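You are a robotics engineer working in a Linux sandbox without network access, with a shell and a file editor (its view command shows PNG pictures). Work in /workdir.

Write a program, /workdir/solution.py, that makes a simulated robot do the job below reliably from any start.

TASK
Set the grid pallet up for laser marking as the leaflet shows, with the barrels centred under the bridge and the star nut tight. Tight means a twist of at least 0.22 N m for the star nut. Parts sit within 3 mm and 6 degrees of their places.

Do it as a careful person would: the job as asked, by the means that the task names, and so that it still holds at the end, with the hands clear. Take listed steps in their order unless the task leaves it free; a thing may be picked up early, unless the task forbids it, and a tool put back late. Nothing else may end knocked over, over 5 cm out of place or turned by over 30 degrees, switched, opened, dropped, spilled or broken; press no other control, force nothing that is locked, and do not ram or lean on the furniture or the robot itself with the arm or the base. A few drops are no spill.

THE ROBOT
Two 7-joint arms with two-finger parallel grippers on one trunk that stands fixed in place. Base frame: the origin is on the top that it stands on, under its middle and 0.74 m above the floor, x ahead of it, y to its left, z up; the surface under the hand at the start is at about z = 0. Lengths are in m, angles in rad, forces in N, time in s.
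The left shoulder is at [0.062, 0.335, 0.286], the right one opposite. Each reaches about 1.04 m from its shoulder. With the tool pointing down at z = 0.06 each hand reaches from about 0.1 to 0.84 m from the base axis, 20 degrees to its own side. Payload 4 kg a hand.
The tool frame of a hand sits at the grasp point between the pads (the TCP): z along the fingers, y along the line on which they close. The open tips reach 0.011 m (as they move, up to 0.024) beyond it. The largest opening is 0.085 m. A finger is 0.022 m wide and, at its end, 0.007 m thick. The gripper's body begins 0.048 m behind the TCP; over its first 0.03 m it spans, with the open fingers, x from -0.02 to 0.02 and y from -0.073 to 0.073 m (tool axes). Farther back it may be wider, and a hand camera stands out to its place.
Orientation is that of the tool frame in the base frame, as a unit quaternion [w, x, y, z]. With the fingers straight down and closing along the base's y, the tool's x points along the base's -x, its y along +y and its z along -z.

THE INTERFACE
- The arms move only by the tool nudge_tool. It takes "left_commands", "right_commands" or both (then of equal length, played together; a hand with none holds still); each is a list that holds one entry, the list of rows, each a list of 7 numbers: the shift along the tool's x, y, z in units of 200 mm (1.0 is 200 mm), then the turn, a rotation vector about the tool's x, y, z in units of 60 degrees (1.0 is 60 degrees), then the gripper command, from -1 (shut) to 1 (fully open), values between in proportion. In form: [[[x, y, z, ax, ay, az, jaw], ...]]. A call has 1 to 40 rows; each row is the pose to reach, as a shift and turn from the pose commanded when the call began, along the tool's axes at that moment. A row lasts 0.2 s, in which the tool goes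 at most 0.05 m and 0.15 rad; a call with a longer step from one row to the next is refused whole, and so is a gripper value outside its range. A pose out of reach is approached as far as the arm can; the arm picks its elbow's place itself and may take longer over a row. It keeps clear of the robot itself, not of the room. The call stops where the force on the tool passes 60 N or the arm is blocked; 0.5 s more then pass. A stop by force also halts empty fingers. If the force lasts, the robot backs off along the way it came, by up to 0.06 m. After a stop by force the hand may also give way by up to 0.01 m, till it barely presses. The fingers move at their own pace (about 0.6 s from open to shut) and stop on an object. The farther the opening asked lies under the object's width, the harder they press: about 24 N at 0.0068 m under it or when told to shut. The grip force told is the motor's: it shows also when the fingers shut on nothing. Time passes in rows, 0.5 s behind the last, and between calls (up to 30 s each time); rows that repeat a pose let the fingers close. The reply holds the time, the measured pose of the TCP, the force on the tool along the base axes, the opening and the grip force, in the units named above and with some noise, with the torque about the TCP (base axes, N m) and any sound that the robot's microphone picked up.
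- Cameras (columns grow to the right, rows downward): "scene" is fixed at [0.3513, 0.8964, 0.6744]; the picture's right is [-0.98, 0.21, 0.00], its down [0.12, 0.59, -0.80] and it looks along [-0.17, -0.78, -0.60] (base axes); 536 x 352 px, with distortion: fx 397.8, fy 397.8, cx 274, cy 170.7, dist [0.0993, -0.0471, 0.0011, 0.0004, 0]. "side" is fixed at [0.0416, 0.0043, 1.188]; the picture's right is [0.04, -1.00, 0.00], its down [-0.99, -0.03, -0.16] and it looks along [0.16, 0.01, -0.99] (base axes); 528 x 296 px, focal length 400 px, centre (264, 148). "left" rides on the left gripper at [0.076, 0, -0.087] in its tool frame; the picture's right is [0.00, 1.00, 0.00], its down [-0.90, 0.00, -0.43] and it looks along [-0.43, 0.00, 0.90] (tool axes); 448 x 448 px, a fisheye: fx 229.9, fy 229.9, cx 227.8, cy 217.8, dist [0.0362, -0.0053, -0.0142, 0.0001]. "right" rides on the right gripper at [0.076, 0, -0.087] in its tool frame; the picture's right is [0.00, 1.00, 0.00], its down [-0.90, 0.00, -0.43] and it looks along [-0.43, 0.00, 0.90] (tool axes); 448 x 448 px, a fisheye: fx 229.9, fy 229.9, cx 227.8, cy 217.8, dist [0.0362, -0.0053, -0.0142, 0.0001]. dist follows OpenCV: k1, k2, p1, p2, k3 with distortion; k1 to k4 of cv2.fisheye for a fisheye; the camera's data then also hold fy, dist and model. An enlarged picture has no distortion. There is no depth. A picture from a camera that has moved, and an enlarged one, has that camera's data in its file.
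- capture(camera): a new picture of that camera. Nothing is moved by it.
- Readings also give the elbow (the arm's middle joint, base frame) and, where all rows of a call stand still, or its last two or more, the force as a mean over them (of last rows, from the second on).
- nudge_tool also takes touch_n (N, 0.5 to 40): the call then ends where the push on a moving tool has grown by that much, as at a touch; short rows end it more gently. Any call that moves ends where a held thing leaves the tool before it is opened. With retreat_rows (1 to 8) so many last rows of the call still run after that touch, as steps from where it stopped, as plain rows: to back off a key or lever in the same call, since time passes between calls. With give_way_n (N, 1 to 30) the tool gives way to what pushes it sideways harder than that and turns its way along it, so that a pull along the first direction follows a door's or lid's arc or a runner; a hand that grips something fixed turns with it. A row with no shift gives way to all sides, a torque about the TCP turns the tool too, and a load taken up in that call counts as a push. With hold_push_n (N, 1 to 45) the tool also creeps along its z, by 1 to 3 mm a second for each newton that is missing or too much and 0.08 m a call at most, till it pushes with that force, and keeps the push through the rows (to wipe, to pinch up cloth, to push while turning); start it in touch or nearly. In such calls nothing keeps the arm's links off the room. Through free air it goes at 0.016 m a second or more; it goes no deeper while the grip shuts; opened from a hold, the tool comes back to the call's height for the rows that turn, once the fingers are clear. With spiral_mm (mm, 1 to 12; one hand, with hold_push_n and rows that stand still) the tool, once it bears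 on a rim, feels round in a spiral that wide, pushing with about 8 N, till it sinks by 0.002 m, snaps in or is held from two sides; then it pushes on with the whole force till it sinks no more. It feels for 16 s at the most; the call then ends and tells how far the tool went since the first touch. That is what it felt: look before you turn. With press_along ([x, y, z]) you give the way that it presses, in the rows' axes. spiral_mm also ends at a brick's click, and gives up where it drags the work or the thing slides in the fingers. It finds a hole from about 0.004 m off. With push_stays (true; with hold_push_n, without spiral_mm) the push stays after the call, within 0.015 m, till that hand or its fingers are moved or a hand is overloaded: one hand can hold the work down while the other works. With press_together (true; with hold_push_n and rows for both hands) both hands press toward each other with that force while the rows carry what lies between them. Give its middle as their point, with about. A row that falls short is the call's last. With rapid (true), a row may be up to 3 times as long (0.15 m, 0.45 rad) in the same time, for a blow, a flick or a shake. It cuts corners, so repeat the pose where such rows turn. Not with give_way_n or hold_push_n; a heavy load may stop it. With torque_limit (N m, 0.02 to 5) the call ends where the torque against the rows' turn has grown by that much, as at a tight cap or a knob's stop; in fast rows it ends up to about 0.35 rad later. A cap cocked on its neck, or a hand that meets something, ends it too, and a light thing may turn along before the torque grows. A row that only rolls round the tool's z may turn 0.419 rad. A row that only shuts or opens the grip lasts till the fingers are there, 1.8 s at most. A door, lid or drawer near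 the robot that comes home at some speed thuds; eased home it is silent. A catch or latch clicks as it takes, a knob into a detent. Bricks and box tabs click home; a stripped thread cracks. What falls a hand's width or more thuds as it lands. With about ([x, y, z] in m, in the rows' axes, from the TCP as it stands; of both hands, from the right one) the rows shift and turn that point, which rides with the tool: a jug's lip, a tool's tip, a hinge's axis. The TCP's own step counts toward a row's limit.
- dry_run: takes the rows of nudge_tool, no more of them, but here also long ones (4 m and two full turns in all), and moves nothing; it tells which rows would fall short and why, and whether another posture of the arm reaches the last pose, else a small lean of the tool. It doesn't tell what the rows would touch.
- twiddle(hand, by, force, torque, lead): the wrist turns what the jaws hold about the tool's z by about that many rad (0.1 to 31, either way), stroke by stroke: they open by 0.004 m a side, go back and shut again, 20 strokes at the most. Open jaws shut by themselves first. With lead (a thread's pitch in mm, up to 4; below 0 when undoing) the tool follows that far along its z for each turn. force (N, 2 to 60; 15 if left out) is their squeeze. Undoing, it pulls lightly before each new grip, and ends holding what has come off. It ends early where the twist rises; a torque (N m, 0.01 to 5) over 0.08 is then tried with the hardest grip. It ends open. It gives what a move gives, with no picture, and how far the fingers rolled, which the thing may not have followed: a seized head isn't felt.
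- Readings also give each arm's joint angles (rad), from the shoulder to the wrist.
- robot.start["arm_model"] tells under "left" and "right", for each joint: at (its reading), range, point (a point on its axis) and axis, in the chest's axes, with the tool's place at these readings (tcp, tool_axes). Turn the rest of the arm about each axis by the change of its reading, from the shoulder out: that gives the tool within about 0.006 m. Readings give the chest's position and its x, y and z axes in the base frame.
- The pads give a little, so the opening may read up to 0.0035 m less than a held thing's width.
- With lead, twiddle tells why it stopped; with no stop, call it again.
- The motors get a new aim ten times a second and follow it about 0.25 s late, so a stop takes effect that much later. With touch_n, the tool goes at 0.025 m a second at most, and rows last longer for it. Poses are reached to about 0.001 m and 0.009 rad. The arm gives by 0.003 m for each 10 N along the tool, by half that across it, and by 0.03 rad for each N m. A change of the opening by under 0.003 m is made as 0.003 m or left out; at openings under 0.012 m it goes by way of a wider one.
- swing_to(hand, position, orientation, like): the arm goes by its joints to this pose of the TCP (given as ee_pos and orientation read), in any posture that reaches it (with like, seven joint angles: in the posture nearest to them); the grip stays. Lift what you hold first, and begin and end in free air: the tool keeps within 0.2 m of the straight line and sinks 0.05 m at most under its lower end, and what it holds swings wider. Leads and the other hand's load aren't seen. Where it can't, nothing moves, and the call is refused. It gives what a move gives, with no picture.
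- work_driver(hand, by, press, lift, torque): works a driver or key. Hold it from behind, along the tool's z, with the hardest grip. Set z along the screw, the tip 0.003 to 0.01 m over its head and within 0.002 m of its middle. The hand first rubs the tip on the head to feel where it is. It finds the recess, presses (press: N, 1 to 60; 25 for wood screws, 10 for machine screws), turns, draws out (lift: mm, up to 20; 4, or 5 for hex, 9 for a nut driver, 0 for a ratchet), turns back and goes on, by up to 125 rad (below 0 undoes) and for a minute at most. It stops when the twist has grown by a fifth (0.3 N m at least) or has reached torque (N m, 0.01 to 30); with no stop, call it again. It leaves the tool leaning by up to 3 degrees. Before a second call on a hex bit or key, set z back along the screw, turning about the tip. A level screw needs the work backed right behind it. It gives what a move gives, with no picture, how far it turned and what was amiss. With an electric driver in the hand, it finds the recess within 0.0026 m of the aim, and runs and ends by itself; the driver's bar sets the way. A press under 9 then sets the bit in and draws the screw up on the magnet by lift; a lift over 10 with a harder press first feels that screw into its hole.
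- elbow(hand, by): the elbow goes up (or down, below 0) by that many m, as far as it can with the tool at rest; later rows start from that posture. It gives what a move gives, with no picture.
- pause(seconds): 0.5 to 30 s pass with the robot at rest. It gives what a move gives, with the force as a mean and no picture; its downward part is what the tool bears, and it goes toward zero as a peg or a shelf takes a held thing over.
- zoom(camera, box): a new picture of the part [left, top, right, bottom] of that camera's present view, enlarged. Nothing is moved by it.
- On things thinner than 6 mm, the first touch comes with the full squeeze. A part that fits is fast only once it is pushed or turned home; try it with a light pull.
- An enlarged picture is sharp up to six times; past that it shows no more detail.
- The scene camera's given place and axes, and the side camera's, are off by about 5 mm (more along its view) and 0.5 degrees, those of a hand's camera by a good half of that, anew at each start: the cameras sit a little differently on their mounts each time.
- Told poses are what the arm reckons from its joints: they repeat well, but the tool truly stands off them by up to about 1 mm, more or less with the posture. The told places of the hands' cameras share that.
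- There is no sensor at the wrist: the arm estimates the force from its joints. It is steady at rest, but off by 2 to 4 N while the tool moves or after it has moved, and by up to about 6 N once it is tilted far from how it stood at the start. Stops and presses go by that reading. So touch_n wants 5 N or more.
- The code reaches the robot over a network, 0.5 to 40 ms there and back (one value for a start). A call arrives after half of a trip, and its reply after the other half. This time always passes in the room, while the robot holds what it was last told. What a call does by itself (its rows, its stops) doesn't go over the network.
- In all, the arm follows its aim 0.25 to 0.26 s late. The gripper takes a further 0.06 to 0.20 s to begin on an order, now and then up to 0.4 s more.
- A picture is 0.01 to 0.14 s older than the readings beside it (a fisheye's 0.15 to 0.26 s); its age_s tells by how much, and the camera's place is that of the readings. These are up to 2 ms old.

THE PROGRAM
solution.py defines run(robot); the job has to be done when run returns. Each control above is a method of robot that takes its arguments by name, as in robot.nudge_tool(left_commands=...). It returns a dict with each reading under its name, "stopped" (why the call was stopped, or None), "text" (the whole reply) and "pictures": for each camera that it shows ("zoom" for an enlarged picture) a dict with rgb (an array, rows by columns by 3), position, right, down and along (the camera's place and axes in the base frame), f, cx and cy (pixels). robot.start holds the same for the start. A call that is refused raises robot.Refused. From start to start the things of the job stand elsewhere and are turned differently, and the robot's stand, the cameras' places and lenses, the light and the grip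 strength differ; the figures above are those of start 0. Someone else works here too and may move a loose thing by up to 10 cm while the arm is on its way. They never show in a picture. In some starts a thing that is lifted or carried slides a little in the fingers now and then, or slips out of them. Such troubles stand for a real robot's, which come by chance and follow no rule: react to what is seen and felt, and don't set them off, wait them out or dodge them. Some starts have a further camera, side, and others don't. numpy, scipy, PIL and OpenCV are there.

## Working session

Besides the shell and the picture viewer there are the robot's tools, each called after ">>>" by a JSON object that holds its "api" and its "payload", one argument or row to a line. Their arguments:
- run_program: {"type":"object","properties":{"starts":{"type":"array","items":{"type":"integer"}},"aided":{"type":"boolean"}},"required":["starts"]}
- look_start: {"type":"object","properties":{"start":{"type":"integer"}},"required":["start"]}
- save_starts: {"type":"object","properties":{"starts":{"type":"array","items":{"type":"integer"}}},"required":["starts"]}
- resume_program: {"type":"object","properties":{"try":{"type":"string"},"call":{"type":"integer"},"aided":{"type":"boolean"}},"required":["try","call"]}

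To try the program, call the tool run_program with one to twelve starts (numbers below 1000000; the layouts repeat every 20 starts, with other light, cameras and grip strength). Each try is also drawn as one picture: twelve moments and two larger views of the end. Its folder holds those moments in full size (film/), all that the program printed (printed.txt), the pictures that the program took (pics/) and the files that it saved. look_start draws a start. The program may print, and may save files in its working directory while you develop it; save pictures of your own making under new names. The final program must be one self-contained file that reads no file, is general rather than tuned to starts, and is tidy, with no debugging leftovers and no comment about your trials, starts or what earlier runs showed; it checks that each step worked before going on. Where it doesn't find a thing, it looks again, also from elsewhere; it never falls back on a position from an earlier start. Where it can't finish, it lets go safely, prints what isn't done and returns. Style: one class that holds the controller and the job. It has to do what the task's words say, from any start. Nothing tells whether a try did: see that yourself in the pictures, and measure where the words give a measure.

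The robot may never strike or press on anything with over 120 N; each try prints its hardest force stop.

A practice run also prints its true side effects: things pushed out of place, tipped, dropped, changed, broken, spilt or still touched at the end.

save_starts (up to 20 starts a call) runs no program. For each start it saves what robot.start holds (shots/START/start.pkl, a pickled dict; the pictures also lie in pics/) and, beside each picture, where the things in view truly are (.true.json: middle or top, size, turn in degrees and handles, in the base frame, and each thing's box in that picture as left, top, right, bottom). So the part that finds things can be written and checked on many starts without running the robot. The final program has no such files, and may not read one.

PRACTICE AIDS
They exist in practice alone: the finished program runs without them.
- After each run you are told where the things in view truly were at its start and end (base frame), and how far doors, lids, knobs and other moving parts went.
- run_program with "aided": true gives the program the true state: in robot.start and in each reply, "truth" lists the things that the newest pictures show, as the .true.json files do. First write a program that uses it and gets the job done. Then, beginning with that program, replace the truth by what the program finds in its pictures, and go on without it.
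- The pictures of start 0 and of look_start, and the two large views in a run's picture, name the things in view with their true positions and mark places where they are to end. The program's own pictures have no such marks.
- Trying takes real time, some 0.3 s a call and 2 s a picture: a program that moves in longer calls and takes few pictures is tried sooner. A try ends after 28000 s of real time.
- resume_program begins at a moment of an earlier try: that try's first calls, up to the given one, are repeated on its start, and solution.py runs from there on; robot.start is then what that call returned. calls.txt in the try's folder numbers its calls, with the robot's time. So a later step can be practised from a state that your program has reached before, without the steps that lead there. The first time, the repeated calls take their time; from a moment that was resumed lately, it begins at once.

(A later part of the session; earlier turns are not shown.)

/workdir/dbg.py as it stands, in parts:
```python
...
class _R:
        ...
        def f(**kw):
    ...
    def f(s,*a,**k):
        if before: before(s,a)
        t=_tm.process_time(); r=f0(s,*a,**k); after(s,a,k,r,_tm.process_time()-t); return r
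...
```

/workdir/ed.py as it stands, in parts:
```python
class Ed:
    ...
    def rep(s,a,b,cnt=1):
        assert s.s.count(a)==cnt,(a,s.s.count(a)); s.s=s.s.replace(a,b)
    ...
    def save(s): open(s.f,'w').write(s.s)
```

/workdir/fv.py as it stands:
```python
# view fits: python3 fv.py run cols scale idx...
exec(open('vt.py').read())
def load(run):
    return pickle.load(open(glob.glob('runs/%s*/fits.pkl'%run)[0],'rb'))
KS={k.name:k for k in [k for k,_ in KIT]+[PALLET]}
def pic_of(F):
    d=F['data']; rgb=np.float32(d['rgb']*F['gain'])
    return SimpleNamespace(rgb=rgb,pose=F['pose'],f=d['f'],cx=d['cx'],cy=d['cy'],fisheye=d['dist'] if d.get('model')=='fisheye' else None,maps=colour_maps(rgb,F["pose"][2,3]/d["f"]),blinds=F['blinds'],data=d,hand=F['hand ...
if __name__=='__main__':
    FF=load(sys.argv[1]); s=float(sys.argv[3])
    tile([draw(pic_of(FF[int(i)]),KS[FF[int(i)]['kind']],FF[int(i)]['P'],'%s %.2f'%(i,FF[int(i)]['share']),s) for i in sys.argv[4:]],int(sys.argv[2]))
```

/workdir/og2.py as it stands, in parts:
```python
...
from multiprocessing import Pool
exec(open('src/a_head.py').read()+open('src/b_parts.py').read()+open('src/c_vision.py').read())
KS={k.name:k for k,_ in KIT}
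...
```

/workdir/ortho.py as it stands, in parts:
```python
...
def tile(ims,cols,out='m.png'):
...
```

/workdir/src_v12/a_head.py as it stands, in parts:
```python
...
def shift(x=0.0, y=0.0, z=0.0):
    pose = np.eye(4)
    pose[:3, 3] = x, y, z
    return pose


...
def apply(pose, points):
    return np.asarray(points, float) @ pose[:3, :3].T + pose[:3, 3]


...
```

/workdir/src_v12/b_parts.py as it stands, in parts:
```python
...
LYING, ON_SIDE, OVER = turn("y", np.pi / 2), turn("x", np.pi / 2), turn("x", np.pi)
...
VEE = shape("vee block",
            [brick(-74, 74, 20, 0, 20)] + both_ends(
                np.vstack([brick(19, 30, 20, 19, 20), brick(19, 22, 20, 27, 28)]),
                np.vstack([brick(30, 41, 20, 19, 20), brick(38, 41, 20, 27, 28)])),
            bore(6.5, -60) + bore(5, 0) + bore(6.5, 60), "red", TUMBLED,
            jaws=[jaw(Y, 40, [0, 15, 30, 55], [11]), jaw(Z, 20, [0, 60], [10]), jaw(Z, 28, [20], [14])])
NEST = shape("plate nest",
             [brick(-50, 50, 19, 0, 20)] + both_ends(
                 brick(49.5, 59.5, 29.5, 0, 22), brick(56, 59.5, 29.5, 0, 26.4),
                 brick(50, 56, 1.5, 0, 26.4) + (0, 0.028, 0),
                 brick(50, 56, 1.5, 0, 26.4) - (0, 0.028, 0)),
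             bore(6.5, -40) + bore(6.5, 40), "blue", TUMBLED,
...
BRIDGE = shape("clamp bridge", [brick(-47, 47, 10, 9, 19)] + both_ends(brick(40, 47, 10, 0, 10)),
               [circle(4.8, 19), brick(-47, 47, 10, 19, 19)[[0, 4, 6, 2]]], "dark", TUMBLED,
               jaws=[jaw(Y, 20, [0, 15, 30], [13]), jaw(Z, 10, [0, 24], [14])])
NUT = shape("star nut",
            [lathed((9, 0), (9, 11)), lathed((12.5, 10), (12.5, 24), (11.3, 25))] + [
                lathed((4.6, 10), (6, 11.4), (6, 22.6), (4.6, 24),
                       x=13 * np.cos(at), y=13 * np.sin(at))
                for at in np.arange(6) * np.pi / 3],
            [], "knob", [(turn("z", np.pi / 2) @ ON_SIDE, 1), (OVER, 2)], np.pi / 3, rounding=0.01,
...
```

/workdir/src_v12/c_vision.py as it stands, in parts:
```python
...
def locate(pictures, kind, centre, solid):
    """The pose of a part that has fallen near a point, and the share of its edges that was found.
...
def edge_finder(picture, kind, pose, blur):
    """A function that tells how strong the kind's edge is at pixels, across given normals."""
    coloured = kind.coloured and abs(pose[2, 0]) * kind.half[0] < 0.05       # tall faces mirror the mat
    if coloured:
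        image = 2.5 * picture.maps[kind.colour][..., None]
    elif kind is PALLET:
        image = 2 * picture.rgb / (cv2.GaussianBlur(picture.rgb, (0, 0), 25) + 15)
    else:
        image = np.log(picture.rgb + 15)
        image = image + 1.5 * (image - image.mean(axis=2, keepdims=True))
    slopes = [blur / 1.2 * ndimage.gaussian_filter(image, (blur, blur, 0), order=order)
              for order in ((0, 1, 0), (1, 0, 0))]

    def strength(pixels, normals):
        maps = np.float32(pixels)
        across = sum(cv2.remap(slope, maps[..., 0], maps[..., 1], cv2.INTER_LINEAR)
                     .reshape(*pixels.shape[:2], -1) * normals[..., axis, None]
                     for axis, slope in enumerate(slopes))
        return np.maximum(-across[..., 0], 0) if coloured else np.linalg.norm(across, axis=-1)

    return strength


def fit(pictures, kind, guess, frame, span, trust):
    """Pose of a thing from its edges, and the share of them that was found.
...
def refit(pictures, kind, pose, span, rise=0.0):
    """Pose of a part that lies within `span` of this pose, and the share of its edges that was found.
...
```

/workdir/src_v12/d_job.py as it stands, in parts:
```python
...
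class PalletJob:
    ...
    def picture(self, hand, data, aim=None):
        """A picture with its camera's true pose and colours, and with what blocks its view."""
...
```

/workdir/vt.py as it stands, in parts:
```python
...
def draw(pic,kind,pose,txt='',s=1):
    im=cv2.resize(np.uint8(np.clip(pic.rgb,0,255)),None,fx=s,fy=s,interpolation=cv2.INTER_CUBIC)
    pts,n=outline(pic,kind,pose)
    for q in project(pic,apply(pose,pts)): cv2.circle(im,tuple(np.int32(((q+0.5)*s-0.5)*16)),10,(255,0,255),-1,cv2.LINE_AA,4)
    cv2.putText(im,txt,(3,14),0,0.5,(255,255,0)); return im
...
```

View /workdir/m1.png

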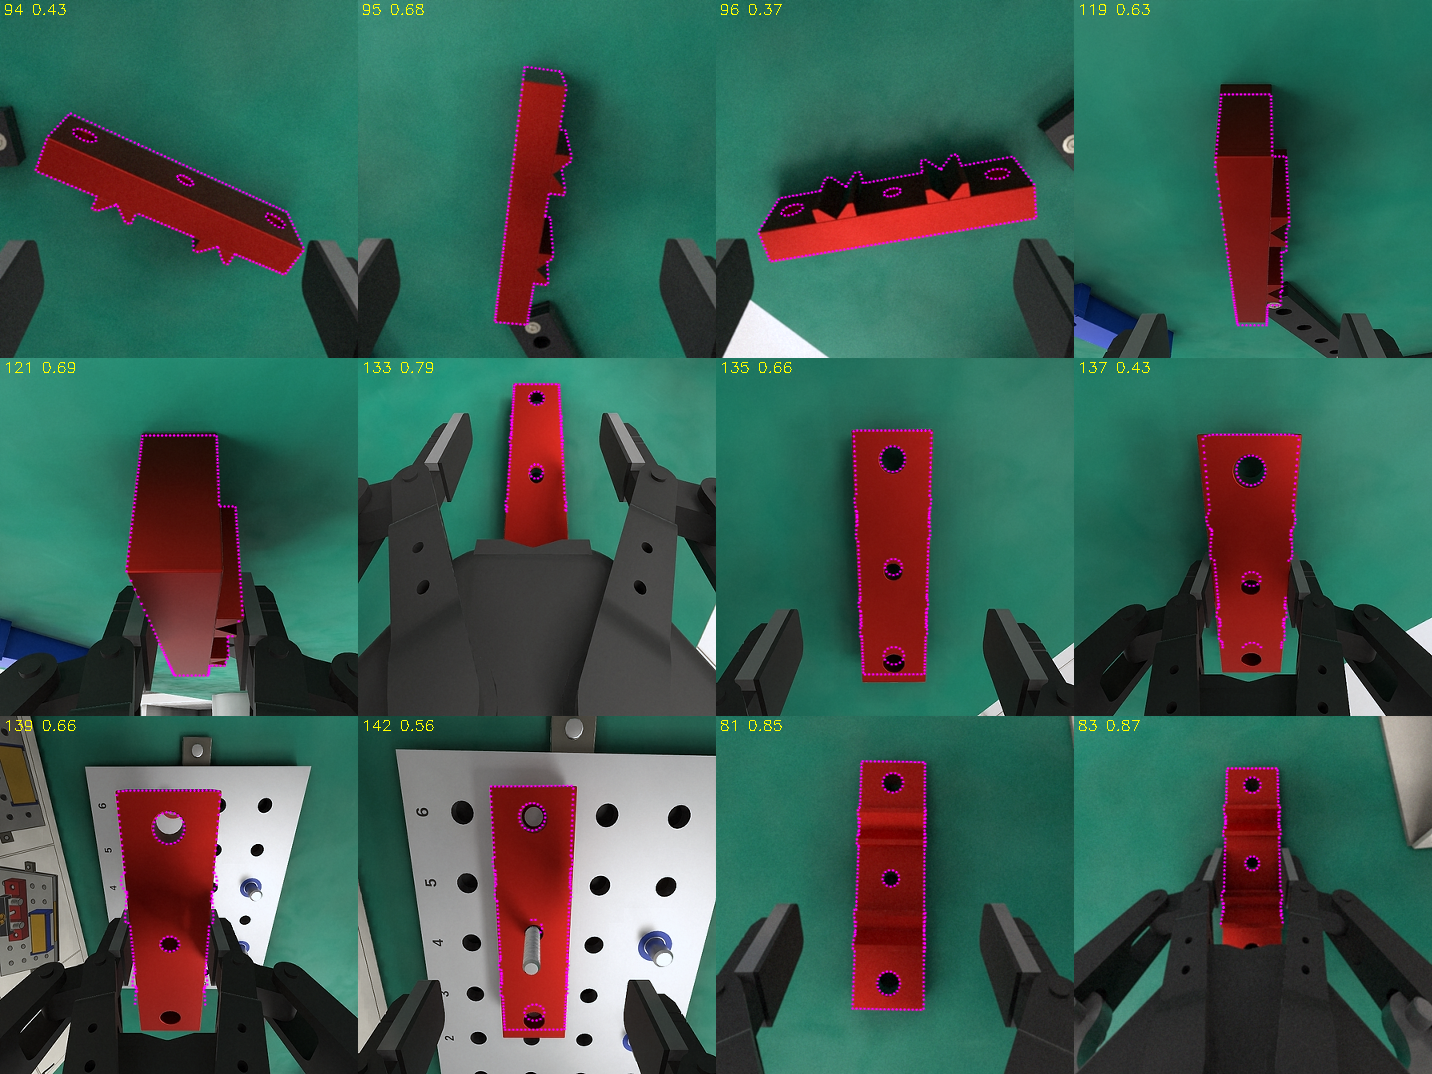

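```bash
cd /workdir; python3 fv.py 048_start191 4 0.8 123 125 127 129 131 132 133 135; cp m.png m1.png; sed -n 300,320p runs/048_start191/log.txt | cut -c1-220; sed -n 207,235p runs/048_start189/log.txt | cut -c1-200
```

```text
 556.8    fit#126  block  share 0.88 step [ 0.1  0.  -0.2  0.  -1.4 -0.6] [380.7 262.2  73.6] yaw 90.2 tilt 90.0| true [381. 263.  74.] yaw 176.0 tilt 90
 556.8   plan vee block DETOUR [380. 263.] cost 6.5 left lean 0.60>-0.97 w 40 open 60 grip [-19.5  -0.   27.1] q7 -0.1 2.9 cpu 1.1
 563.0    Q left [0.103, 0.73, -0.031] model 0.12 0.73
 564.0    fit#127  block  share 0.94 step [-1.3 -0.1  0.2  0.2 -1.  -5.5] [379.4 261.9  74. ] yaw 61.5 tilt 89.9| true [381. 263.  74.] yaw 176.0 tilt 90
 564.0    fit#128  block  share 0.94 step [ 0.  -0.1  0.1 -0.6 -0.5  0.5] [379.5 261.9  74. ] yaw 48.6 tilt 89.9| true [381. 263.  74.] yaw 176.0 tilt 90
 564.0   plan vee block DETOUR [380. 263.] cost 6.2 left lean 0.60>-0.97 w 40 open 60 grip [-19.5   0.   27.2] q7 -0.1 2.9 cpu 1.1
 568.0    settle [ 0.1 -0.4  0.1  1.1  1.1  2.7]
 568.0    nudge {'touch_n': 8} ->  [393.  262.5  92.7] F [-0.8, 1.7, -0.2] w 60.4 
 574.4    jaws 0.0 -> 40.0 N 36.2
 575.4    fit#129  block  share 0.94 step [ 0.1 -0.1  0.   0.3 -0.2  0. ] [379.5 261.8  74. ] yaw 13.1 tilt 89.9| true [381. 263.  74.] yaw -171.0 tilt 90
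 575.4    fit#130  block  share 0.94 step [-0.  -0.   0.   0.2 -0.3  0.5] [379.5 261.8  74. ] yaw 19.3 tilt 89.9| true [381. 263.  74.] yaw -171.0 tilt 90
 583.2   TRAVEL left True [-0.4 -0.7 -0.6  3.3  1.1 -6.8] elbow z 0.41 off 0.20
 583.2    Q left [-0.703, 1.276, -0.867] model -0.24 1.05
 584.2    fit#131  block  share 0.16 step [-0.2  0.   1.4  0.   1.4 -0.3] [379.1 263.2  40.4] yaw -135.4 tilt 0.3| true [419. 303.  31.] yaw 45.0 tilt 160
 584.2    fit#132  block  share 0.32 step [-52.8   0.1   0.   -0.   -0.1   2.4] [416.8 300.2  40.4] yaw -135.3 tilt 0.3| true [419. 303.  31.] yaw 45.0 tilt 160
 586.4    settle [ 0.  -0.5  0.   0.2 -0.7 -5.5]
 586.4    nudge {'touch_n': 6} -> row 5 (left hand): TOUCH [354.3 238.1  31.9] F [-1.1, 1.6, 1.2] w 40.0 
 588.0    lower left 13.6
 589.1    jaws 46.0 -> 46.8 N 0.1
 592.3    fit#133  block  share 0.79 step [-2.7 -1.4  0.  -0.1  0.1 -3.1] [377.3 261.6  14. ] yaw -135.2 tilt 0.0| true [419. 303.  31.] yaw 45.0 tilt 160
 592.3    fit#134  block  share 0.79 step [ 0.   0.   0.1  0.  -0.1 -0.1] [377.3 261.6  14.1] yaw -135.2 tilt 0.0| true [419. 303.  31.] yaw 45.0 tilt 160
 412.7   plan vee block DETOUR [429.9 427.9] cost 2.6 left lean -0.12>-0.12 w 40 open 60 grip [-47.4   0.   12.9] q7 -2.3 -0.7 cpu 14.0
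 428.2    settle [ 0.3  0.  -0.2  1.4  1.4 -2.9]
 428.2    nudge {'touch_n': 8} ->  [121.6 136.3 120.9] F [-1.1, -2.1, 2.3] w 60.5 
 434.0    jaws 0.0 -> 40.0 N 32.0
 435.0    fit#83  block  share 0.77 step [-0.3 -0.4 -0.1  2.2  0.2 -1. ] [120.5 135.3  73.8] yaw 124.9 tilt 90.0| true [120. 136.  74.] yaw -34.0 tilt 90
 435.0    fit#84  block  share 0.80 step [ 0.1  0.1 -0.1  0.2 -1.6 -2.2] [120.3 135.2  73.7] yaw 127.2 tilt 90.0| true [120. 136.  74.] yaw -34.0 tilt 90
 447.7    before [-0.497, -0.021, 0.597]
 449.9 UNWIND left True [-0.501, -0.017, 0.599]
 459.7    before [-0.466, -0.014, 0.632]
 462.0 UNWIND left True [-0.466, -0.016, 0.63]
 462.0    before [-0.466, -0.016, 0.63]
 464.5 UNWIND left True [-0.14, 0.098, 0.054]
 467.0   TRAVEL left False [-2.9 -0.3  6.8  0.6 -1.5  0.2] elbow z 0.69 off 0.01
 467.0    Q left [-0.171, 0.3, 0.023] model -0.18 0.30
 467.0 ASIDE vee block
 476.0    before [-0.848, -0.002, 0.251]
 477.2 UNWIND left True [-0.848, 0.0, 0.251]
 487.0    before [-0.801, -0.009, 0.302]
 488.3 UNWIND left True [-0.801, -0.007, 0.3]
 488.3    before [-0.801, -0.007, 0.3]
 490.5 UNWIND left True [-0.36, 0.093, -0.098]
 492.9   TRAVEL left False [ -6.9   0.5  12.1  -5.6 -21.3   1.2] elbow z 0.69 off 0.01
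 492.9    Q left [-0.257, 0.276, 0.014] model -0.26 0.27
 492.9 ASIDE vee block
 498.0    nudge {} -> row 12 (left hand): the held thing left the tool [318.8 550.9 242.8] F [2.0, -3.9, 0.9] w 0.0 
 504.3    Q left [-0.466, 0.342, -0.171] model -0.33 0.33
 504.3    nudge {'touch_n': 6} -> row 27 (left hand): TOUCH [421.5 417.5  25.1] F [-0.1, -4.6, 0.6] w 0.0 
 510.2    lower left 25.1
 511.6    jaws 52.0 -> 52.5 N 0.1
```

View /workdir/m1.png

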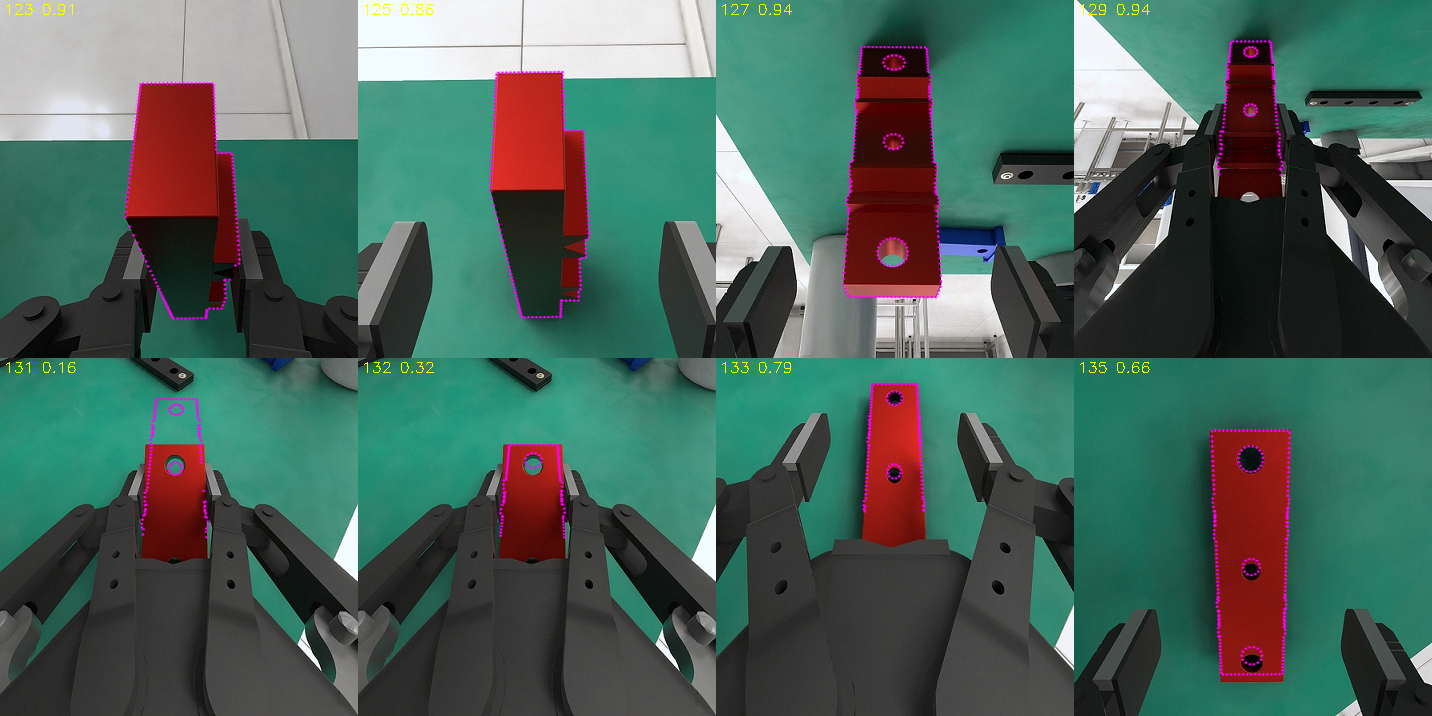

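```bash
cd /workdir; nproc; cat > fl.py <<'E'
exec(open('fv.py').read().split("if __name__")[0])
from multiprocessing import Pool
def one(f):
    out=[]
    for i,F in enumerate(pickle.load(open(f,'rb'))):
        k=KS[F['kind']]
        if k not in (VEE,NEST,BRIDGE,NUT) or 'span' not in F or abs(F['P'][2,2])<0.95: continue
        sp=F['span']
        if not (sp[0]==sp[1] and sp[0]>=0.004 and F['share']>0.3): continue
        pics=[pic_of(p) for p in F['all']]
        P,sh=refit(pics,k,F['P'],0.002)
        Q,s2=refit(pics,k,F['P']@shift(*k.middle)@OVER@shift(*-k.middle),0.004)
        out.append((f.split('/')[1],i,k.name,len(pics),sp[0],F['P'][2,2]>0,F['share'],sh,s2))
    return out
fs=[f for r in sys.argv[1:] for f in sorted(glob.glob('runs/%s*/fits.pkl'%r))]
R=sum(Pool(4).map(one,fs),[])
pickle.dump(R,open('fl.pkl','wb'))
for k in (VEE,NEST,BRIDGE,NUT):
    r=[x for x in R if x[2]==k.name]; d=np.array([x[8]-x[6] for x in r])
    print(k.name,len(r),np.percentile(d,[0,10,50,90,100]))
    for x in r:
        if x[8]-x[6]>0.02: print('  ',x[:6],np.array(x[6:]))
E
time OMP_NUM_THREADS=1 python3 fl.py 037 038 039 047 048; ls runs/048_start189; grep -n "short\|reach\|itself" runs/048_start189/calls.txt | tail -12 | cut -c1-260
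```

```text
2
vee block 149 [-0.46 -0.43 -0.39  0.05  0.29]
   ('038_start265', 37, 'vee block', 3, 0.012, np.False_) [0.45 0.51 0.59]
   ('038_start268', 37, 'vee block', 3, 0.012, np.False_) [0.4  0.49 0.59]
   ('038_start269', 37, 'vee block', 3, 0.012, np.False_) [0.33 0.34 0.47]
   ('039_start279', 38, 'vee block', 3, 0.012, np.False_) [0.46 0.49 0.58]
   ('047_start190', 169, 'vee block', 3, 0.012, np.False_) [0.51 0.54 0.63]
   ('047_start191', 90, 'vee block', 3, 0.012, np.True_) [0.55 0.54 0.59]
   ('047_start192', 64, 'vee block', 3, 0.012, np.True_) [0.52 0.51 0.56]
   ('048_start191', 133, 'vee block', 1, 0.004, np.True_) [0.79 0.78 0.86]
   ('048_start191', 135, 'vee block', 1, 0.008, np.True_) [0.66 0.66 0.85]
   ('048_start191', 142, 'vee block', 1, 0.004, np.True_) [0.56 0.56 0.85]
   ('048_start193', 156, 'vee block', 3, 0.012, np.False_) [0.5  0.54 0.62]
   ('048_start193', 169, 'vee block', 3, 0.012, np.False_) [0.35 0.37 0.51]
   ('048_start193', 199, 'vee block', 3, 0.012, np.False_) [0.42 0.49 0.56]
   ('048_start195', 54, 'vee block', 3, 0.012, np.False_) [0.4  0.45 0.54]
   ('048_start195', 67, 'vee block', 3, 0.012, np.False_) [0.38 0.45 0.54]
   ('048_start195', 80, 'vee block', 3, 0.012, np.False_) [0.38 0.45 0.53]
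   ('048_start196', 64, 'vee block', 3, 0.012, np.True_) [0.46 0.56 0.62]
plate nest 138 [-0.19 -0.09  0.01  0.09  0.21]
   ('037_start251', 33, 'plate nest', 1, 0.008, np.True_) [0.77 0.77 0.81]
   ('037_start252', 33, 'plate nest', 1, 0.008, np.True_) [0.71 0.71 0.74]
   ('037_start253', 33, 'plate nest', 1, 0.008, np.True_) [0.68 0.68 0.73]
   ('037_start254', 33, 'plate nest', 1, 0.008, np.True_) [0.73 0.73 0.77]
   ('037_start255', 33, 'plate nest', 1, 0.008, np.True_) [0.73 0.73 0.75]
   ('037_start256', 33, 'plate nest', 1, 0.008, np.True_) [0.73 0.74 0.76]
   ('037_start257', 65, 'plate nest', 1, 0.008, np.True_) [0.74 0.74 0.77]
   ('037_start258', 166, 'plate nest', 1, 0.008, np.True_) [0.68 0.68 0.73]
   ('037_start259', 33, 'plate nest', 1, 0.008, np.True_) [0.72 0.72 0.74]
   ('037_start260', 33, 'plate nest', 1, 0.008, np.True_) [0.67 0.67 0.77]
   ('037_start262', 33, 'plate nest', 1, 0.008, np.True_) [0.72 0.72 0.74]
   ('037_start262', 42, 'plate nest', 3, 0.012, np.False_) [0.64 0.64 0.76]
   ('038_start263', 33, 'plate nest', 1, 0.008, np.True_) [0.66 0.68 0.77]
   ('038_start264', 33, 'plate nest', 1, 0.008, np.True_) [0.71 0.72 0.75]
   ('038_start264', 42, 'plate nest', 3, 0.012, np.False_) [0.56 0.56 0.73]
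   ('038_start265', 47, 'plate nest', 1, 0.008, np.True_) [0.71 0.72 0.77]
   ('038_start266', 120, 'plate nest', 1, 0.008, np.True_) [0.71 0.71 0.77]
   ('038_start267', 33, 'plate nest', 1, 0.008, np.True_) [0.73 0.73 0.76]
   ('038_start269', 47, 'plate nest', 1, 0.008, np.True_) [0.66 0.66 0.72]
   ('038_start270', 44, 'plate nest', 1, 0.008, np.True_) [0.68 0.7  0.8 ]
   ('038_start271', 33, 'plate nest', 1, 0.008, np.True_) [0.75 0.76 0.81]
   ('038_start273', 33, 'plate nest', 1, 0.008, np.True_) [0.59 0.59 0.71]
   ('038_start274', 33, 'plate nest', 1, 0.008, np.True_) [0.74 0.74 0.77]
   ('038_start274', 42, 'plate nest', 3, 0.012, np.False_) [0.64 0.64 0.73]
   ('039_start275', 33, 'plate nest', 1, 0.008, np.True_) [0.71 0.71 0.76]
   ('039_start276', 33, 'plate nest', 1, 0.008, np.True_) [0.72 0.72 0.78]
   ('039_start277', 33, 'plate nest', 1, 0.008, np.True_) [0.73 0.74 0.76]
   ('039_start278', 33, 'plate nest', 1, 0.008, np.True_) [0.7  0.7  0.73]
   ('039_start278', 42, 'plate nest', 3, 0.012, np.False_) [0.68 0.68 0.74]
   ('039_start278', 43, 'plate nest', 1, 0.008, np.True_) [0.7  0.7  0.75]
   ('039_start279', 48, 'plate nest', 1, 0.008, np.True_) [0.71 0.71 0.74]
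   ('039_start280', 33, 'plate nest', 1, 0.008, np.True_) [0.65 0.66 0.77]
   ('039_start281', 33, 'plate nest', 1, 0.008, np.True_) [0.59 0.59 0.66]
   ('039_start281', 43, 'plate nest', 3, 0.012, np.False_) [0.7  0.7  0.74]
   ('039_start281', 44, 'plate nest', 1, 0.008, np.True_) [0.71 0.71 0.75]
   ('039_start283', 33, 'plate nest', 1, 0.008, np.True_) [0.73 0.73 0.78]
   ('039_start284', 44, 'plate nest', 1, 0.008, np.True_) [0.72 0.72 0.76]
   ('039_start285', 33, 'plate nest', 1, 0.008, np.True_) [0.73 0.74 0.76]
   ('039_start292', 33, 'plate nest', 1, 0.008, np.True_) [0.71 0.72 0.79]
   ('047_start189', 106, 'plate nest', 1, 0.008, np.True_) [0.57 0.6  0.78]
   ('047_start189', 130, 'plate nest', 3, 0.012, np.False_) [0.71 0.7  0.75]
   ('047_start189', 139, 'plate nest', 3, 0.012, np.False_) [0.68 0.68 0.74]
   ('047_start189', 148, 'plate nest', 3, 0.012, np.False_) [0.68 0.68 0.73]
   ('047_start189', 149, 'plate nest', 1, 0.008, np.True_) [0.69 0.71 0.76]
   ('047_start190', 209, 'plate nest', 3, 0.012, np.False_) [0.71 0.71 0.76]
   ('047_start190', 218, 'plate nest', 3, 0.012, np.False_) [0.69 0.69 0.75]
   ('047_start190', 227, 'plate nest', 3, 0.012, np.False_) [0.69 0.69 0.75]
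   ('047_start190', 228, 'plate nest', 1, 0.008, np.True_) [0.71 0.71 0.75]
   ('047_start192', 98, 'plate nest', 1, 0.008, np.True_) [0.7  0.71 0.8 ]
   ('047_start192', 122, 'plate nest', 3, 0.012, np.False_) [0.72 0.72 0.77]
   ('047_start192', 131, 'plate nest', 3, 0.012, np.False_) [0.68 0.68 0.76]
   ('047_start192', 140, 'plate nest', 3, 0.012, np.False_) [0.68 0.68 0.77]
   ('048_start193', 213, 'plate nest', 1, 0.008, np.True_) [0.66 0.67 0.82]
   ('048_start193', 263, 'plate nest', 1, 0.004, np.True_) [0.67 0.67 0.76]
   ('048_start193', 265, 'plate nest', 1, 0.008, np.True_) [0.68 0.7  0.76]
   ('048_start195', 103, 'plate nest', 1, 0.008, np.True_) [0.71 0.72 0.82]
   ('048_start195', 115, 'plate nest', 3, 0.012, np.False_) [0.7  0.7  0.75]
   ('048_start195', 124, 'plate nest', 3, 0.012, np.False_) [0.67 0.67 0.73]
   ('048_start195', 133, 'plate nest', 3, 0.012, np.False_) [0.67 0.67 0.73]
   ('048_start195', 134, 'plate nest', 1, 0.008, np.True_) [0.7  0.71 0.77]
   ('048_start196', 98, 'plate nest', 1, 0.008, np.True_) [0.68 0.7  0.82]
   ('048_start196', 138, 'plate nest', 1, 0.004, np.True_) [0.74 0.74 0.77]
   ('048_start196', 140, 'plate nest', 1, 0.008, np.True_) [0.75 0.75 0.78]
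clamp bridge 155 [-0.38 -0.27 -0.17  0.05  0.42]
   ('039_start280', 74, 'clamp bridge', 3, 0.012, np.False_) [0.54 0.53 0.83]
   ('039_start280', 93, 'clamp bridge', 3, 0.012, np.False_) [0.55 0.54 0.8 ]
   ('039_start281', 89, 'clamp bridge', 3, 0.012, np.False_) [0.48 0.57 0.8 ]
   ('039_start284', 86, 'clamp bridge', 3, 0.012, np.False_) [0.44 0.44 0.86]
   ('039_start292', 69, 'clamp bridge', 1, 0.004, np.True_) [0.36 0.43 0.38]
   ('047_start189', 237, 'clamp bridge', 3, 0.012, np.False_) [0.4  0.41 0.5 ]
   ('047_start189', 262, 'clamp bridge', 3, 0.012, np.True_) [0.55 0.55 0.8 ]
   ('047_start189', 299, 'clamp bridge', 3, 0.012, np.True_) [0.52 0.52 0.84]
   ('047_start190', 312, 'clamp bridge', 3, 0.012, np.True_) [0.46 0.47 0.51]
   ('047_start190', 337, 'clamp bridge', 3, 0.012, np.True_) [0.46 0.47 0.81]
   ('047_start192', 225, 'clamp bridge', 3, 0.012, np.True_) [0.47 0.48 0.55]
   ('047_start192', 283, 'clamp bridge', 3, 0.012, np.True_) [0.53 0.53 0.78]
   ('048_start193', 349, 'clamp bridge', 3, 0.012, np.True_) [0.46 0.46 0.5 ]
   ('048_start193', 368, 'clamp bridge', 1, 0.004, np.True_) [0.61 0.62 0.84]
   ('048_start193', 370, 'clamp bridge', 1, 0.008, np.True_) [0.62 0.63 0.85]
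   ('048_start193', 382, 'clamp bridge', 3, 0.012, np.True_) [0.52 0.63 0.75]
   ('048_start195', 239, 'clamp bridge', 3, 0.012, np.False_) [0.47 0.54 0.5 ]
   ('048_start196', 224, 'clamp bridge', 3, 0.012, np.True_) [0.48 0.48 0.53]
   ('048_start196', 239, 'clamp bridge', 3, 0.012, np.True_) [0.48 0.48 0.54]
   ('048_start196', 272, 'clamp bridge', 3, 0.012, np.False_) [0.54 0.54 0.84]
star nut 55 [-0.62 -0.6  -0.57 -0.48 -0.37]
calls.txt
film
film.png
fits.pkl
log.txt
pics
printed.txt
seek.pkl
solution.py
real	3m29.964s
user	6m42.923s
sys	0m2.975s
```

```bash
cd /workdir; cat ed.py; python3 - <<'E'
from ed import Ed
e=Ed('src/c_vision.py')
e.rep('''    if coloured:
        image = 2.5 * picture.maps[kind.colour][..., None]
''','''    if coloured:            # the vee block's shaded faces look black, and only stand out from the mat
        image = 2.5 * np.dstack([picture.maps[name] for name in [kind.colour] + ["sheet"] * (kind is VEE)])
''')
e.rep('''        return np.maximum(-across[..., 0], 0) if coloured else np.linalg.norm(across, axis=-1)
''','''        return np.maximum(-across.min(axis=-1), 0) if coloured else np.linalg.norm(across, axis=-1)
''')
e.save()
E
cat > fl2.py <<'E'
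exec(open('fv.py').read().split("if __name__")[0])
from multiprocessing import Pool
def one(f):
    out=[]
    for i,F in enumerate(pickle.load(open(f,'rb'))):
        k=KS[F['kind']]
        if k is not VEE: continue
        pics=[pic_of(p) for p in F['all']]
        if 'solid' in F: P,sh=locate(pics,k,F['centre'],F['solid']); tag='loc'
        elif F['span'][0]==0.0015: continue
        else: P,sh=fit(pics,k,F['guess'],F['frame'],F['span'],F['trust']); tag='x%d'%len(pics)
        tr=[t for t in F['truth'] or [] if t['name']==k.name]
        out.append((f.split('/')[1],i,tag,F['share'],sh,np.linalg.norm(apply(P,k.middle)-apply(F['P'],k.middle))*1e3,np.degrees(np.arccos(np.clip(F['P'][2,2],-1,1))),np.degrees(np.arccos(np.clip(P[2,2],-1,1))),tr[0]['tilt'] if tr else -1))
    return out
fs=[f for r in sys.argv[1:] for f in sorted(glob.glob('runs/%s*/fits.pkl'%r))]
R=sum(Pool(2).map(one,fs),[])
r=[x for x in R if x[2]=='x1']
print(len(r),'d share',np.percentile([x[4]-x[3] for x in r],[0,10,50,90,100]),'d mm',np.percentile([x[5] for x in r],[50,90,97,100]))
for x in R:
    if x[2]!='x1' or x[5]>0.5: print(x[0][4:],x[1],x[2],'%.2f>%.2f  %.1fmm tilt %.0f>%.0f true %.0f'%x[3:])
E
time OMP_NUM_THREADS=1 python3 fl2.py 039 047_start190 047_start191 047_start192 048_start189 048_start191 048_start194
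```

```text
class Ed:
    def __init__(s,f): s.f=f; s.s=open(f).read()
    def rep(s,a,b,cnt=1):
        assert s.s.count(a)==cnt,(a,s.s.count(a)); s.s=s.s.replace(a,b)
    def between(s,a,b,new):
        assert s.s.count(a)==1,(a,s.s.count(a))
        i=s.s.index(a); j=s.s.index(b,i); s.s=s.s[:i]+new+s.s[j:]
    def save(s): open(s.f,'w').write(s.s)
248 d share [-0.1  -0.02  0.01  0.22  0.61] d mm [ 0.52  2.07  3.81 35.5 ]
start275 29 x1 0.80>0.77  0.5mm tilt 0>0 true -1
start275 30 x1 0.75>0.75  0.9mm tilt 0>1 true -1
start276 29 x1 0.84>0.82  0.7mm tilt 0>0 true -1
start276 30 x1 0.74>0.77  0.6mm tilt 0>1 true -1
start278 28 x1 0.82>0.86  0.6mm tilt 0>0 true -1
start279 29 x1 0.80>0.78  0.8mm tilt 0>0 true -1
start279 30 loc 0.58>0.77  2.2mm tilt 0>1 true -1
start279 34 x3 0.58>0.78  2.1mm tilt 0>1 true -1
start279 38 x3 0.46>0.68  1.3mm tilt 179>179 true -1
start279 42 x3 0.34>0.37  2.2mm tilt 90>90 true -1
start279 43 x1 0.84>0.82  0.9mm tilt 0>0 true -1
start279 44 x1 0.67>0.67  1.7mm tilt 0>0 true -1
start280 28 x1 0.71>0.77  2.2mm tilt 0>0 true -1
start280 29 x1 0.65>0.66  2.7mm tilt 0>0 true -1
start280 30 x1 0.65>0.66  0.8mm tilt 0>0 true -1
start281 28 x1 0.82>0.82  0.6mm tilt 0>0 true -1
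start282 28 x1 0.79>0.79  0.9mm tilt 0>0 true -1
start282 29 x1 0.80>0.78  0.7mm tilt 0>0 true -1
start283 28 x1 0.74>0.83  0.7mm tilt 0>0 true -1
start283 29 x1 0.77>0.78  0.7mm tilt 0>0 true -1
start284 39 x1 0.79>0.80  0.8mm tilt 0>0 true -1
start292 28 x1 0.82>0.80  0.8mm tilt 0>0 true -1
start292 29 x1 0.82>0.77  0.7mm tilt 0>0 true -1
start190 81 x1 0.65>0.71  0.9mm tilt 0>0 true 0
start190 82 x1 0.66>0.71  1.0mm tilt 0>0 true 0
start190 83 x1 0.69>0.85  0.5mm tilt 90>90 true 90
start190 85 x1 0.45>0.83  2.1mm tilt 90>90 true 90
start190 86 x1 0.46>0.84  2.1mm tilt 90>90 true 90
start190 87 x1 0.51>0.93  1.0mm tilt 90>90 true 90
start190 88 x1 0.52>0.91  1.0mm tilt 90>90 true 90
start190 89 x1 0.56>0.89  1.7mm tilt 90>90 true 90
start190 90 x1 0.57>0.89  1.8mm tilt 90>90 true 90
start190 91 x1 0.76>0.89  2.0mm tilt 90>90 true 89
start190 92 x1 0.76>0.88  1.3mm tilt 90>90 true 89
start190 93 x1 0.64>0.85  1.4mm tilt 90>90 true 90
start190 94 x1 0.64>0.85  1.4mm tilt 90>90 true 90
start190 95 loc 0.48>0.72  1.9mm tilt 91>90 true 90
start190 99 x3 0.33>0.47  1.8mm tilt 90>90 true 90
start190 103 x3 0.17>0.21  10.4mm tilt 0>0 true 90
start190 107 x3 0.15>0.23  8.3mm tilt 179>178 true 90
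start190 108 x1 0.80>0.86  0.6mm tilt 90>90 true 90
start190 109 x1 0.81>0.86  0.6mm tilt 90>90 true 90
start190 110 loc 0.30>0.56  5.7mm tilt 102>100 true 90
start190 114 x3 0.35>0.50  1.9mm tilt 88>89 true 90
start190 118 x3 0.19>0.24  1.6mm tilt 1>1 true 90
start190 122 x3 0.12>0.28  7.2mm tilt 180>179 true 90
start190 123 loc 0.16>0.26  1.8mm tilt 99>91 true 90
start190 124 loc 0.47>0.71  2.1mm tilt 90>90 true 90
start190 128 x3 0.35>0.49  1.9mm tilt 88>90 true 90
start190 132 x3 0.23>0.33  31.4mm tilt 88>89 true 90
start190 136 x3 0.18>0.22  10.4mm tilt 1>1 true 90
start190 140 x3 0.13>0.25  7.4mm tilt 180>179 true 90
start190 143 x1 0.86>0.88  0.6mm tilt 90>90 true 90
start190 144 x1 0.86>0.87  0.8mm tilt 90>90 true 90
start190 145 x1 0.55>0.88  1.9mm tilt 90>90 true 90
start190 146 x1 0.57>0.75  11.7mm tilt 90>90 true 90
start190 147 x1 0.74>0.91  2.0mm tilt 90>90 true 90
start190 148 x1 0.70>0.90  1.9mm tilt 90>90 true 90
start190 149 x1 0.57>0.90  1.7mm tilt 90>90 true 90
start190 150 x1 0.59>0.89  2.1mm tilt 90>90 true 90
start190 151 x1 0.68>0.89  2.7mm tilt 90>90 true 90
start190 152 x1 0.69>0.89  2.9mm tilt 90>90 true 90
start190 153 x1 0.55>0.58  2.2mm tilt 1>0 true 1
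start190 154 x1 0.65>0.73  1.7mm tilt 1>1 true 1
start190 155 x1 0.66>0.79  1.5mm tilt 0>0 true 0
start190 156 x1 0.66>0.78  1.4mm tilt 0>0 true 0
start190 158 x1 0.84>0.83  0.5mm tilt 0>0 true 0
start190 159 x1 0.84>0.86  0.6mm tilt 0>0 true 0
start190 160 x1 0.84>0.86  0.6mm tilt 0>0 true 0
start190 161 loc 0.56>0.74  2.8mm tilt 1>4 true 0
start190 165 x3 0.57>0.75  2.6mm tilt 1>3 true 0
start190 169 x3 0.51>0.68  1.8mm tilt 176>177 true 0
start190 173 x3 0.24>0.35  4.7mm tilt 90>94 true 0
start190 176 x1 0.84>0.83  0.6mm tilt 0>0 true 0
start191 46 x1 0.87>0.82  1.2mm tilt 0>0 true 0
start191 48 x1 0.67>0.88  0.7mm tilt 91>91 true 90
start191 49 x1 0.72>0.85  1.5mm tilt 91>91 true 90
start191 50 x1 0.74>0.89  2.2mm tilt 90>90 true 90
start191 51 x1 0.74>0.87  1.9mm tilt 90>90 true 90
start191 56 loc 0.47>0.54  1.9mm tilt 100>101 true 90
start191 60 x3 0.46>0.70  2.3mm tilt 94>90 true 90
start191 64 x3 0.17>0.25  5.5mm tilt 0>1 true 90
start191 68 x3 0.15>0.24  2.1mm tilt 180>180 true 90
start191 69 loc 0.46>0.53  2.1mm tilt 100>101 true 90
start191 73 x3 0.46>0.70  2.2mm tilt 94>91 true 90
start191 77 x3 0.17>0.25  6.3mm tilt 1>1 true 90
start191 81 x3 0.19>0.24  13.0mm tilt 179>180 true 90
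start191 82 x1 0.35>0.46  1.3mm tilt 100>100 true 90
start191 83 x1 0.35>0.46  35.5mm tilt 100>100 true 90
start191 84 x1 0.73>0.77  0.9mm tilt 90>90 true 89
start191 85 x1 0.76>0.78  1.1mm tilt 90>90 true 89
start191 86 loc 0.55>0.74  4.8mm tilt 9>178 true 180
start191 90 x3 0.55>0.67  2.2mm tilt 2>1 true 180
start191 94 x3 0.59>0.74  2.6mm tilt 179>179 true 180
start191 98 x3 0.25>0.34  8.8mm tilt 90>92 true 180
start191 99 x1 0.58>0.66  0.8mm tilt 180>180 true 180
start191 100 x1 0.59>0.65  0.8mm tilt 180>180 true 180
start191 101 x1 0.60>0.54  0.6mm tilt 180>180 true 180
start191 102 x1 0.62>0.52  0.8mm tilt 180>180 true 180
start191 103 x1 0.44>0.86  1.0mm tilt 89>90 true 90
start191 104 x1 0.44>0.81  0.6mm tilt 89>90 true 90
start191 105 x1 0.24>0.84  0.9mm tilt 90>90 true 90
start191 106 x1 0.24>0.84  0.8mm tilt 90>90 true 90
start191 110 x3 0.32>0.89  1.0mm tilt 90>90 true 90
start191 114 x3 0.31>0.89  1.0mm tilt 91>90 true 90
start191 115 loc 0.09>0.17  1.5mm tilt 72>73 true 90
start191 116 loc 0.14>0.21  5.3mm tilt 77>77 true 90
start191 120 x3 0.05>0.09  28.9mm tilt 90>90 true 90
start191 121 loc 0.20>0.37  6.6mm tilt 76>76 true 90
start191 125 x3 0.06>0.08  11.1mm tilt 90>89 true 90
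start191 126 loc 0.15>0.18  6.8mm tilt 77>76 true 90
start191 130 x3 0.05>0.08  5.5mm tilt 89>91 true 90
start191 131 loc 0.22>0.37  6.8mm tilt 76>76 true 90
start191 135 x3 0.05>0.08  7.0mm tilt 90>90 true 90
start192 46 x1 0.88>0.85  0.7mm tilt 0>0 true 0
start192 47 x1 0.88>0.84  0.6mm tilt 0>0 true 0
start192 48 x1 0.80>0.92  0.6mm tilt 91>90 true 90
start192 49 x1 0.82>0.91  1.5mm tilt 91>91 true 90
start192 50 x1 0.82>0.93  1.7mm tilt 90>90 true 90
start192 51 x1 0.82>0.93  1.7mm tilt 90>90 true 90
start192 52 x1 0.58>0.90  3.1mm tilt 90>90 true 90
start192 53 x1 0.60>0.81  3.0mm tilt 90>90 true 90
start192 54 x1 0.54>0.91  4.3mm tilt 90>90 true 90
start192 55 x1 0.54>0.91  4.9mm tilt 90>90 true 90
start192 56 x1 0.81>0.83  2.5mm tilt 180>180 true 180
start192 57 x1 0.81>0.78  0.5mm tilt 180>180 true 180
start192 58 x1 0.73>0.78  2.2mm tilt 180>180 true 180
start192 59 x1 0.74>0.77  2.1mm tilt 180>180 true 180
start192 60 loc 0.56>0.73  1.9mm tilt 176>174 true 180
start192 64 x3 0.52>0.69  1.7mm tilt 2>0 true 180
start192 68 x3 0.56>0.77  2.0mm tilt 177>179 true 180
start192 72 x3 0.27>0.30  0.7mm tilt 90>91 true 180
start192 75 x1 0.86>0.82  1.1mm tilt 180>180 true 180
start192 76 x1 0.86>0.83  1.0mm tilt 180>180 true 180
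start192 77 x1 0.84>0.95  0.7mm tilt 89>90 true 90
start192 78 x1 0.87>0.92  1.8mm tilt 89>89 true 90
start192 79 x1 0.79>0.93  1.6mm tilt 90>90 true 90
start192 80 x1 0.79>0.93  1.6mm tilt 90>90 true 90
start192 81 x1 0.65>0.90  1.4mm tilt 90>90 true 90
start192 82 x1 0.67>0.90  1.4mm tilt 90>90 true 90
start192 83 x1 0.68>0.85  2.1mm tilt 90>90 true 90
start192 84 x1 0.68>0.86  1.9mm tilt 90>90 true 90
start192 85 x1 0.79>0.79  1.3mm tilt 1>0 true 0
start192 87 x1 0.79>0.85  0.6mm tilt 0>0 true 0
start192 90 x1 0.84>0.85  0.5mm tilt 0>0 true 0
start192 91 x1 0.83>0.84  0.6mm tilt 0>0 true 0
start192 92 x1 0.83>0.85  0.6mm tilt 0>0 true 0
start192 93 x1 0.76>0.80  0.6mm tilt 0>1 true 0
start189 45 x1 0.83>0.83  0.5mm tilt 0>0 true 0
start189 46 x1 0.86>0.83  1.1mm tilt 0>0 true 0
start189 47 x1 0.86>0.82  1.2mm tilt 0>0 true 0
start189 56 x1 0.75>0.78  2.6mm tilt 90>90 true 90
start189 57 x1 0.76>0.79  2.5mm tilt 90>90 true 90
start189 58 x1 0.68>0.77  1.6mm tilt 90>90 true 90
start189 59 x1 0.68>0.76  1.6mm tilt 90>90 true 90
start189 60 loc 0.47>0.53  1.7mm tilt 84>85 true 90
start189 64 x3 0.27>0.40  2.2mm tilt 92>90 true 90
start189 68 x3 0.20>0.23  12.1mm tilt 0>0 true 90
start189 72 x3 0.16>0.22  20.7mm tilt 179>179 true 90
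start189 73 x1 0.41>0.63  1.4mm tilt 84>84 true 90
start189 74 x1 0.41>0.63  1.4mm tilt 84>84 true 90
start191 81 x1 0.85>0.84  0.7mm tilt 0>0 true 0
start191 93 loc 0.49>0.75  2.0mm tilt 93>90 true 90
start191 97 x3 0.50>0.75  1.8mm tilt 91>90 true 90
start191 101 x3 0.16>0.26  15.5mm tilt 0>0 true 90
start191 105 x3 0.20>0.27  18.1mm tilt 179>179 true 90
start191 106 loc 0.48>0.75  2.1mm tilt 93>90 true 90
start191 110 x3 0.49>0.75  1.8mm tilt 90>90 true 90
start191 114 x3 0.17>0.25  10.3mm tilt 0>1 true 90
start191 118 x3 0.20>0.25  18.4mm tilt 179>179 true 90
start191 119 x1 0.63>0.94  4.4mm tilt 90>90 true 90
start191 120 x1 0.63>0.94  4.4mm tilt 90>90 true 90
start191 121 x1 0.69>0.83  1.0mm tilt 90>90 true 90
start191 122 x1 0.71>0.86  1.3mm tilt 90>90 true 90
start191 131 x1 0.16>0.19  0.8mm tilt 0>0 true 160
start194 56 x1 0.79>0.86  2.1mm tilt 90>90 true 90
start194 57 x1 0.80>0.86  1.3mm tilt 90>90 true 90
start194 58 x1 0.70>0.84  1.5mm tilt 90>90 true 90
start194 59 x1 0.70>0.84  1.5mm tilt 90>90 true 90
start194 60 loc 0.36>0.45  3.2mm tilt 111>112 true 90
start194 64 x3 0.31>0.38  1.8mm tilt 85>91 true 90
start194 68 x3 0.25>0.26  6.1mm tilt 0>0 true 90
start194 72 x3 0.22>0.31  3.4mm tilt 180>180 true 90
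start194 73 loc 0.38>0.61  2.4mm tilt 108>110 true 90
start194 77 x3 0.27>0.40  1.7mm tilt 88>91 true 90
start194 81 x3 0.25>0.25  2.5mm tilt 0>1 true 90
start194 85 x3 0.22>0.32  3.3mm tilt 180>180 true 90
start194 86 loc 0.00>0.00  0.0mm tilt 90>90 true 90
start194 90 x3 0.00>0.01  16.1mm tilt 90>90 true 90
start194 94 x3 0.00>0.02  9.1mm tilt 90>90 true 90
start194 98 x3 0.00>0.01  17.1mm tilt 0>0 true 90
start194 102 x3 0.00>0.01  17.5mm tilt 180>180 true 90
start194 103 x1 0.38>0.48  1.2mm tilt 108>107 true 90
start194 104 x1 0.38>0.48  1.2mm tilt 108>107 true 90
start194 105 loc 0.32>0.60  8.2mm tilt 113>111 true 90
start194 109 x3 0.27>0.39  1.5mm tilt 88>91 true 90
start194 113 x3 0.24>0.26  6.3mm tilt 0>0 true 90
start194 117 x3 0.22>0.31  3.2mm tilt 180>180 true 90
start194 118 loc 0.40>0.46  7.7mm tilt 111>111 true 90
start194 122 x3 0.27>0.40  1.5mm tilt 89>91 true 90
start194 126 x3 0.24>0.27  2.8mm tilt 0>0 true 90
start194 130 x3 0.23>0.32  3.3mm tilt 180>180 true 90
start194 131 loc 0.00>0.00  0.0mm tilt 90>90 true 90
start194 135 x3 0.00>0.01  17.8mm tilt 90>90 true 90
start194 136 x1 0.37>0.42  1.2mm tilt 111>111 true 90
start194 137 x1 0.37>0.42  1.2mm tilt 111>111 true 90
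start194 138 loc 0.34>0.48  10.7mm tilt 82>109 true 90
start194 142 x3 0.27>0.40  1.7mm tilt 88>91 true 90
start194 146 x3 0.25>0.26  6.0mm tilt 0>0 true 90
start194 150 x3 0.23>0.31  3.1mm tilt 180>180 true 90
start194 151 loc 0.38>0.60  2.0mm tilt 109>109 true 90
start194 155 x3 0.27>0.39  1.7mm tilt 88>91 true 90
start194 159 x3 0.25>0.26  5.6mm tilt 0>1 true 90
start194 163 x3 0.22>0.32  5.1mm tilt 180>180 true 90
start194 164 x1 0.25>0.28  6.9mm tilt 109>109 true 90
start194 165 x1 0.27>0.31  10.8mm tilt 109>109 true 90
start194 166 loc 0.34>0.40  6.0mm tilt 113>90 true 90
start194 170 x3 0.30>0.40  1.8mm tilt 86>91 true 90
start194 174 x3 0.25>0.26  6.1mm tilt 0>0 true 90
start194 178 x3 0.23>0.32  5.3mm tilt 180>180 true 90
start194 179 loc 0.41>0.48  7.6mm tilt 111>112 true 90
start194 183 x3 0.27>0.39  1.7mm tilt 88>91 true 90
start194 187 x3 0.25>0.27  5.8mm tilt 0>0 true 90
start194 191 x3 0.24>0.32  5.0mm tilt 180>180 true 90
start194 192 loc 0.00>0.00  0.0mm tilt 90>90 true 90
start194 196 x3 0.00>0.01  16.4mm tilt 90>90 true 90
start194 200 x3 0.00>0.01  16.1mm tilt 0>0 true 90
start194 204 x3 0.00>0.01  10.4mm tilt 180>180 true 90
start194 208 x3 0.00>0.02  11.0mm tilt 90>90 true 90
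start194 209 x1 0.36>0.41  1.2mm tilt 111>111 true 90
start194 210 x1 0.35>0.41  1.2mm tilt 111>111 true 90
start194 211 loc 0.34>0.46  7.3mm tilt 83>112 true 90
start194 215 x3 0.27>0.40  1.7mm tilt 88>91 true 90
start194 219 x3 0.25>0.27  5.9mm tilt 0>1 true 90
start194 223 x3 0.23>0.32  3.6mm tilt 180>180 true 90
real	4m12.870s
user	7m58.472s
sys	0m2.487s
```

```bash
cd /workdir; python3 - <<'E'
exec(open('fv.py').read().split("if __name__")[0])
FF=load('048_start194'); ims=[]
for i in (60,64):
    F=FF[i]
    for p in F['all']: ims.append(draw(pic_of(p),VEE,F['P'],'%d %.2f'%(i,F['share']),0.8))
FF=load('048_start189')
for i in (60,64):
    F=FF[i]
    for p in F['all']: ims.append(draw(pic_of(p),VEE,F['P'],'%d %.2f'%(i,F['share']),0.8))
tile(ims,3)
E
cp m.png m1.png
```

```text
(no output)
```

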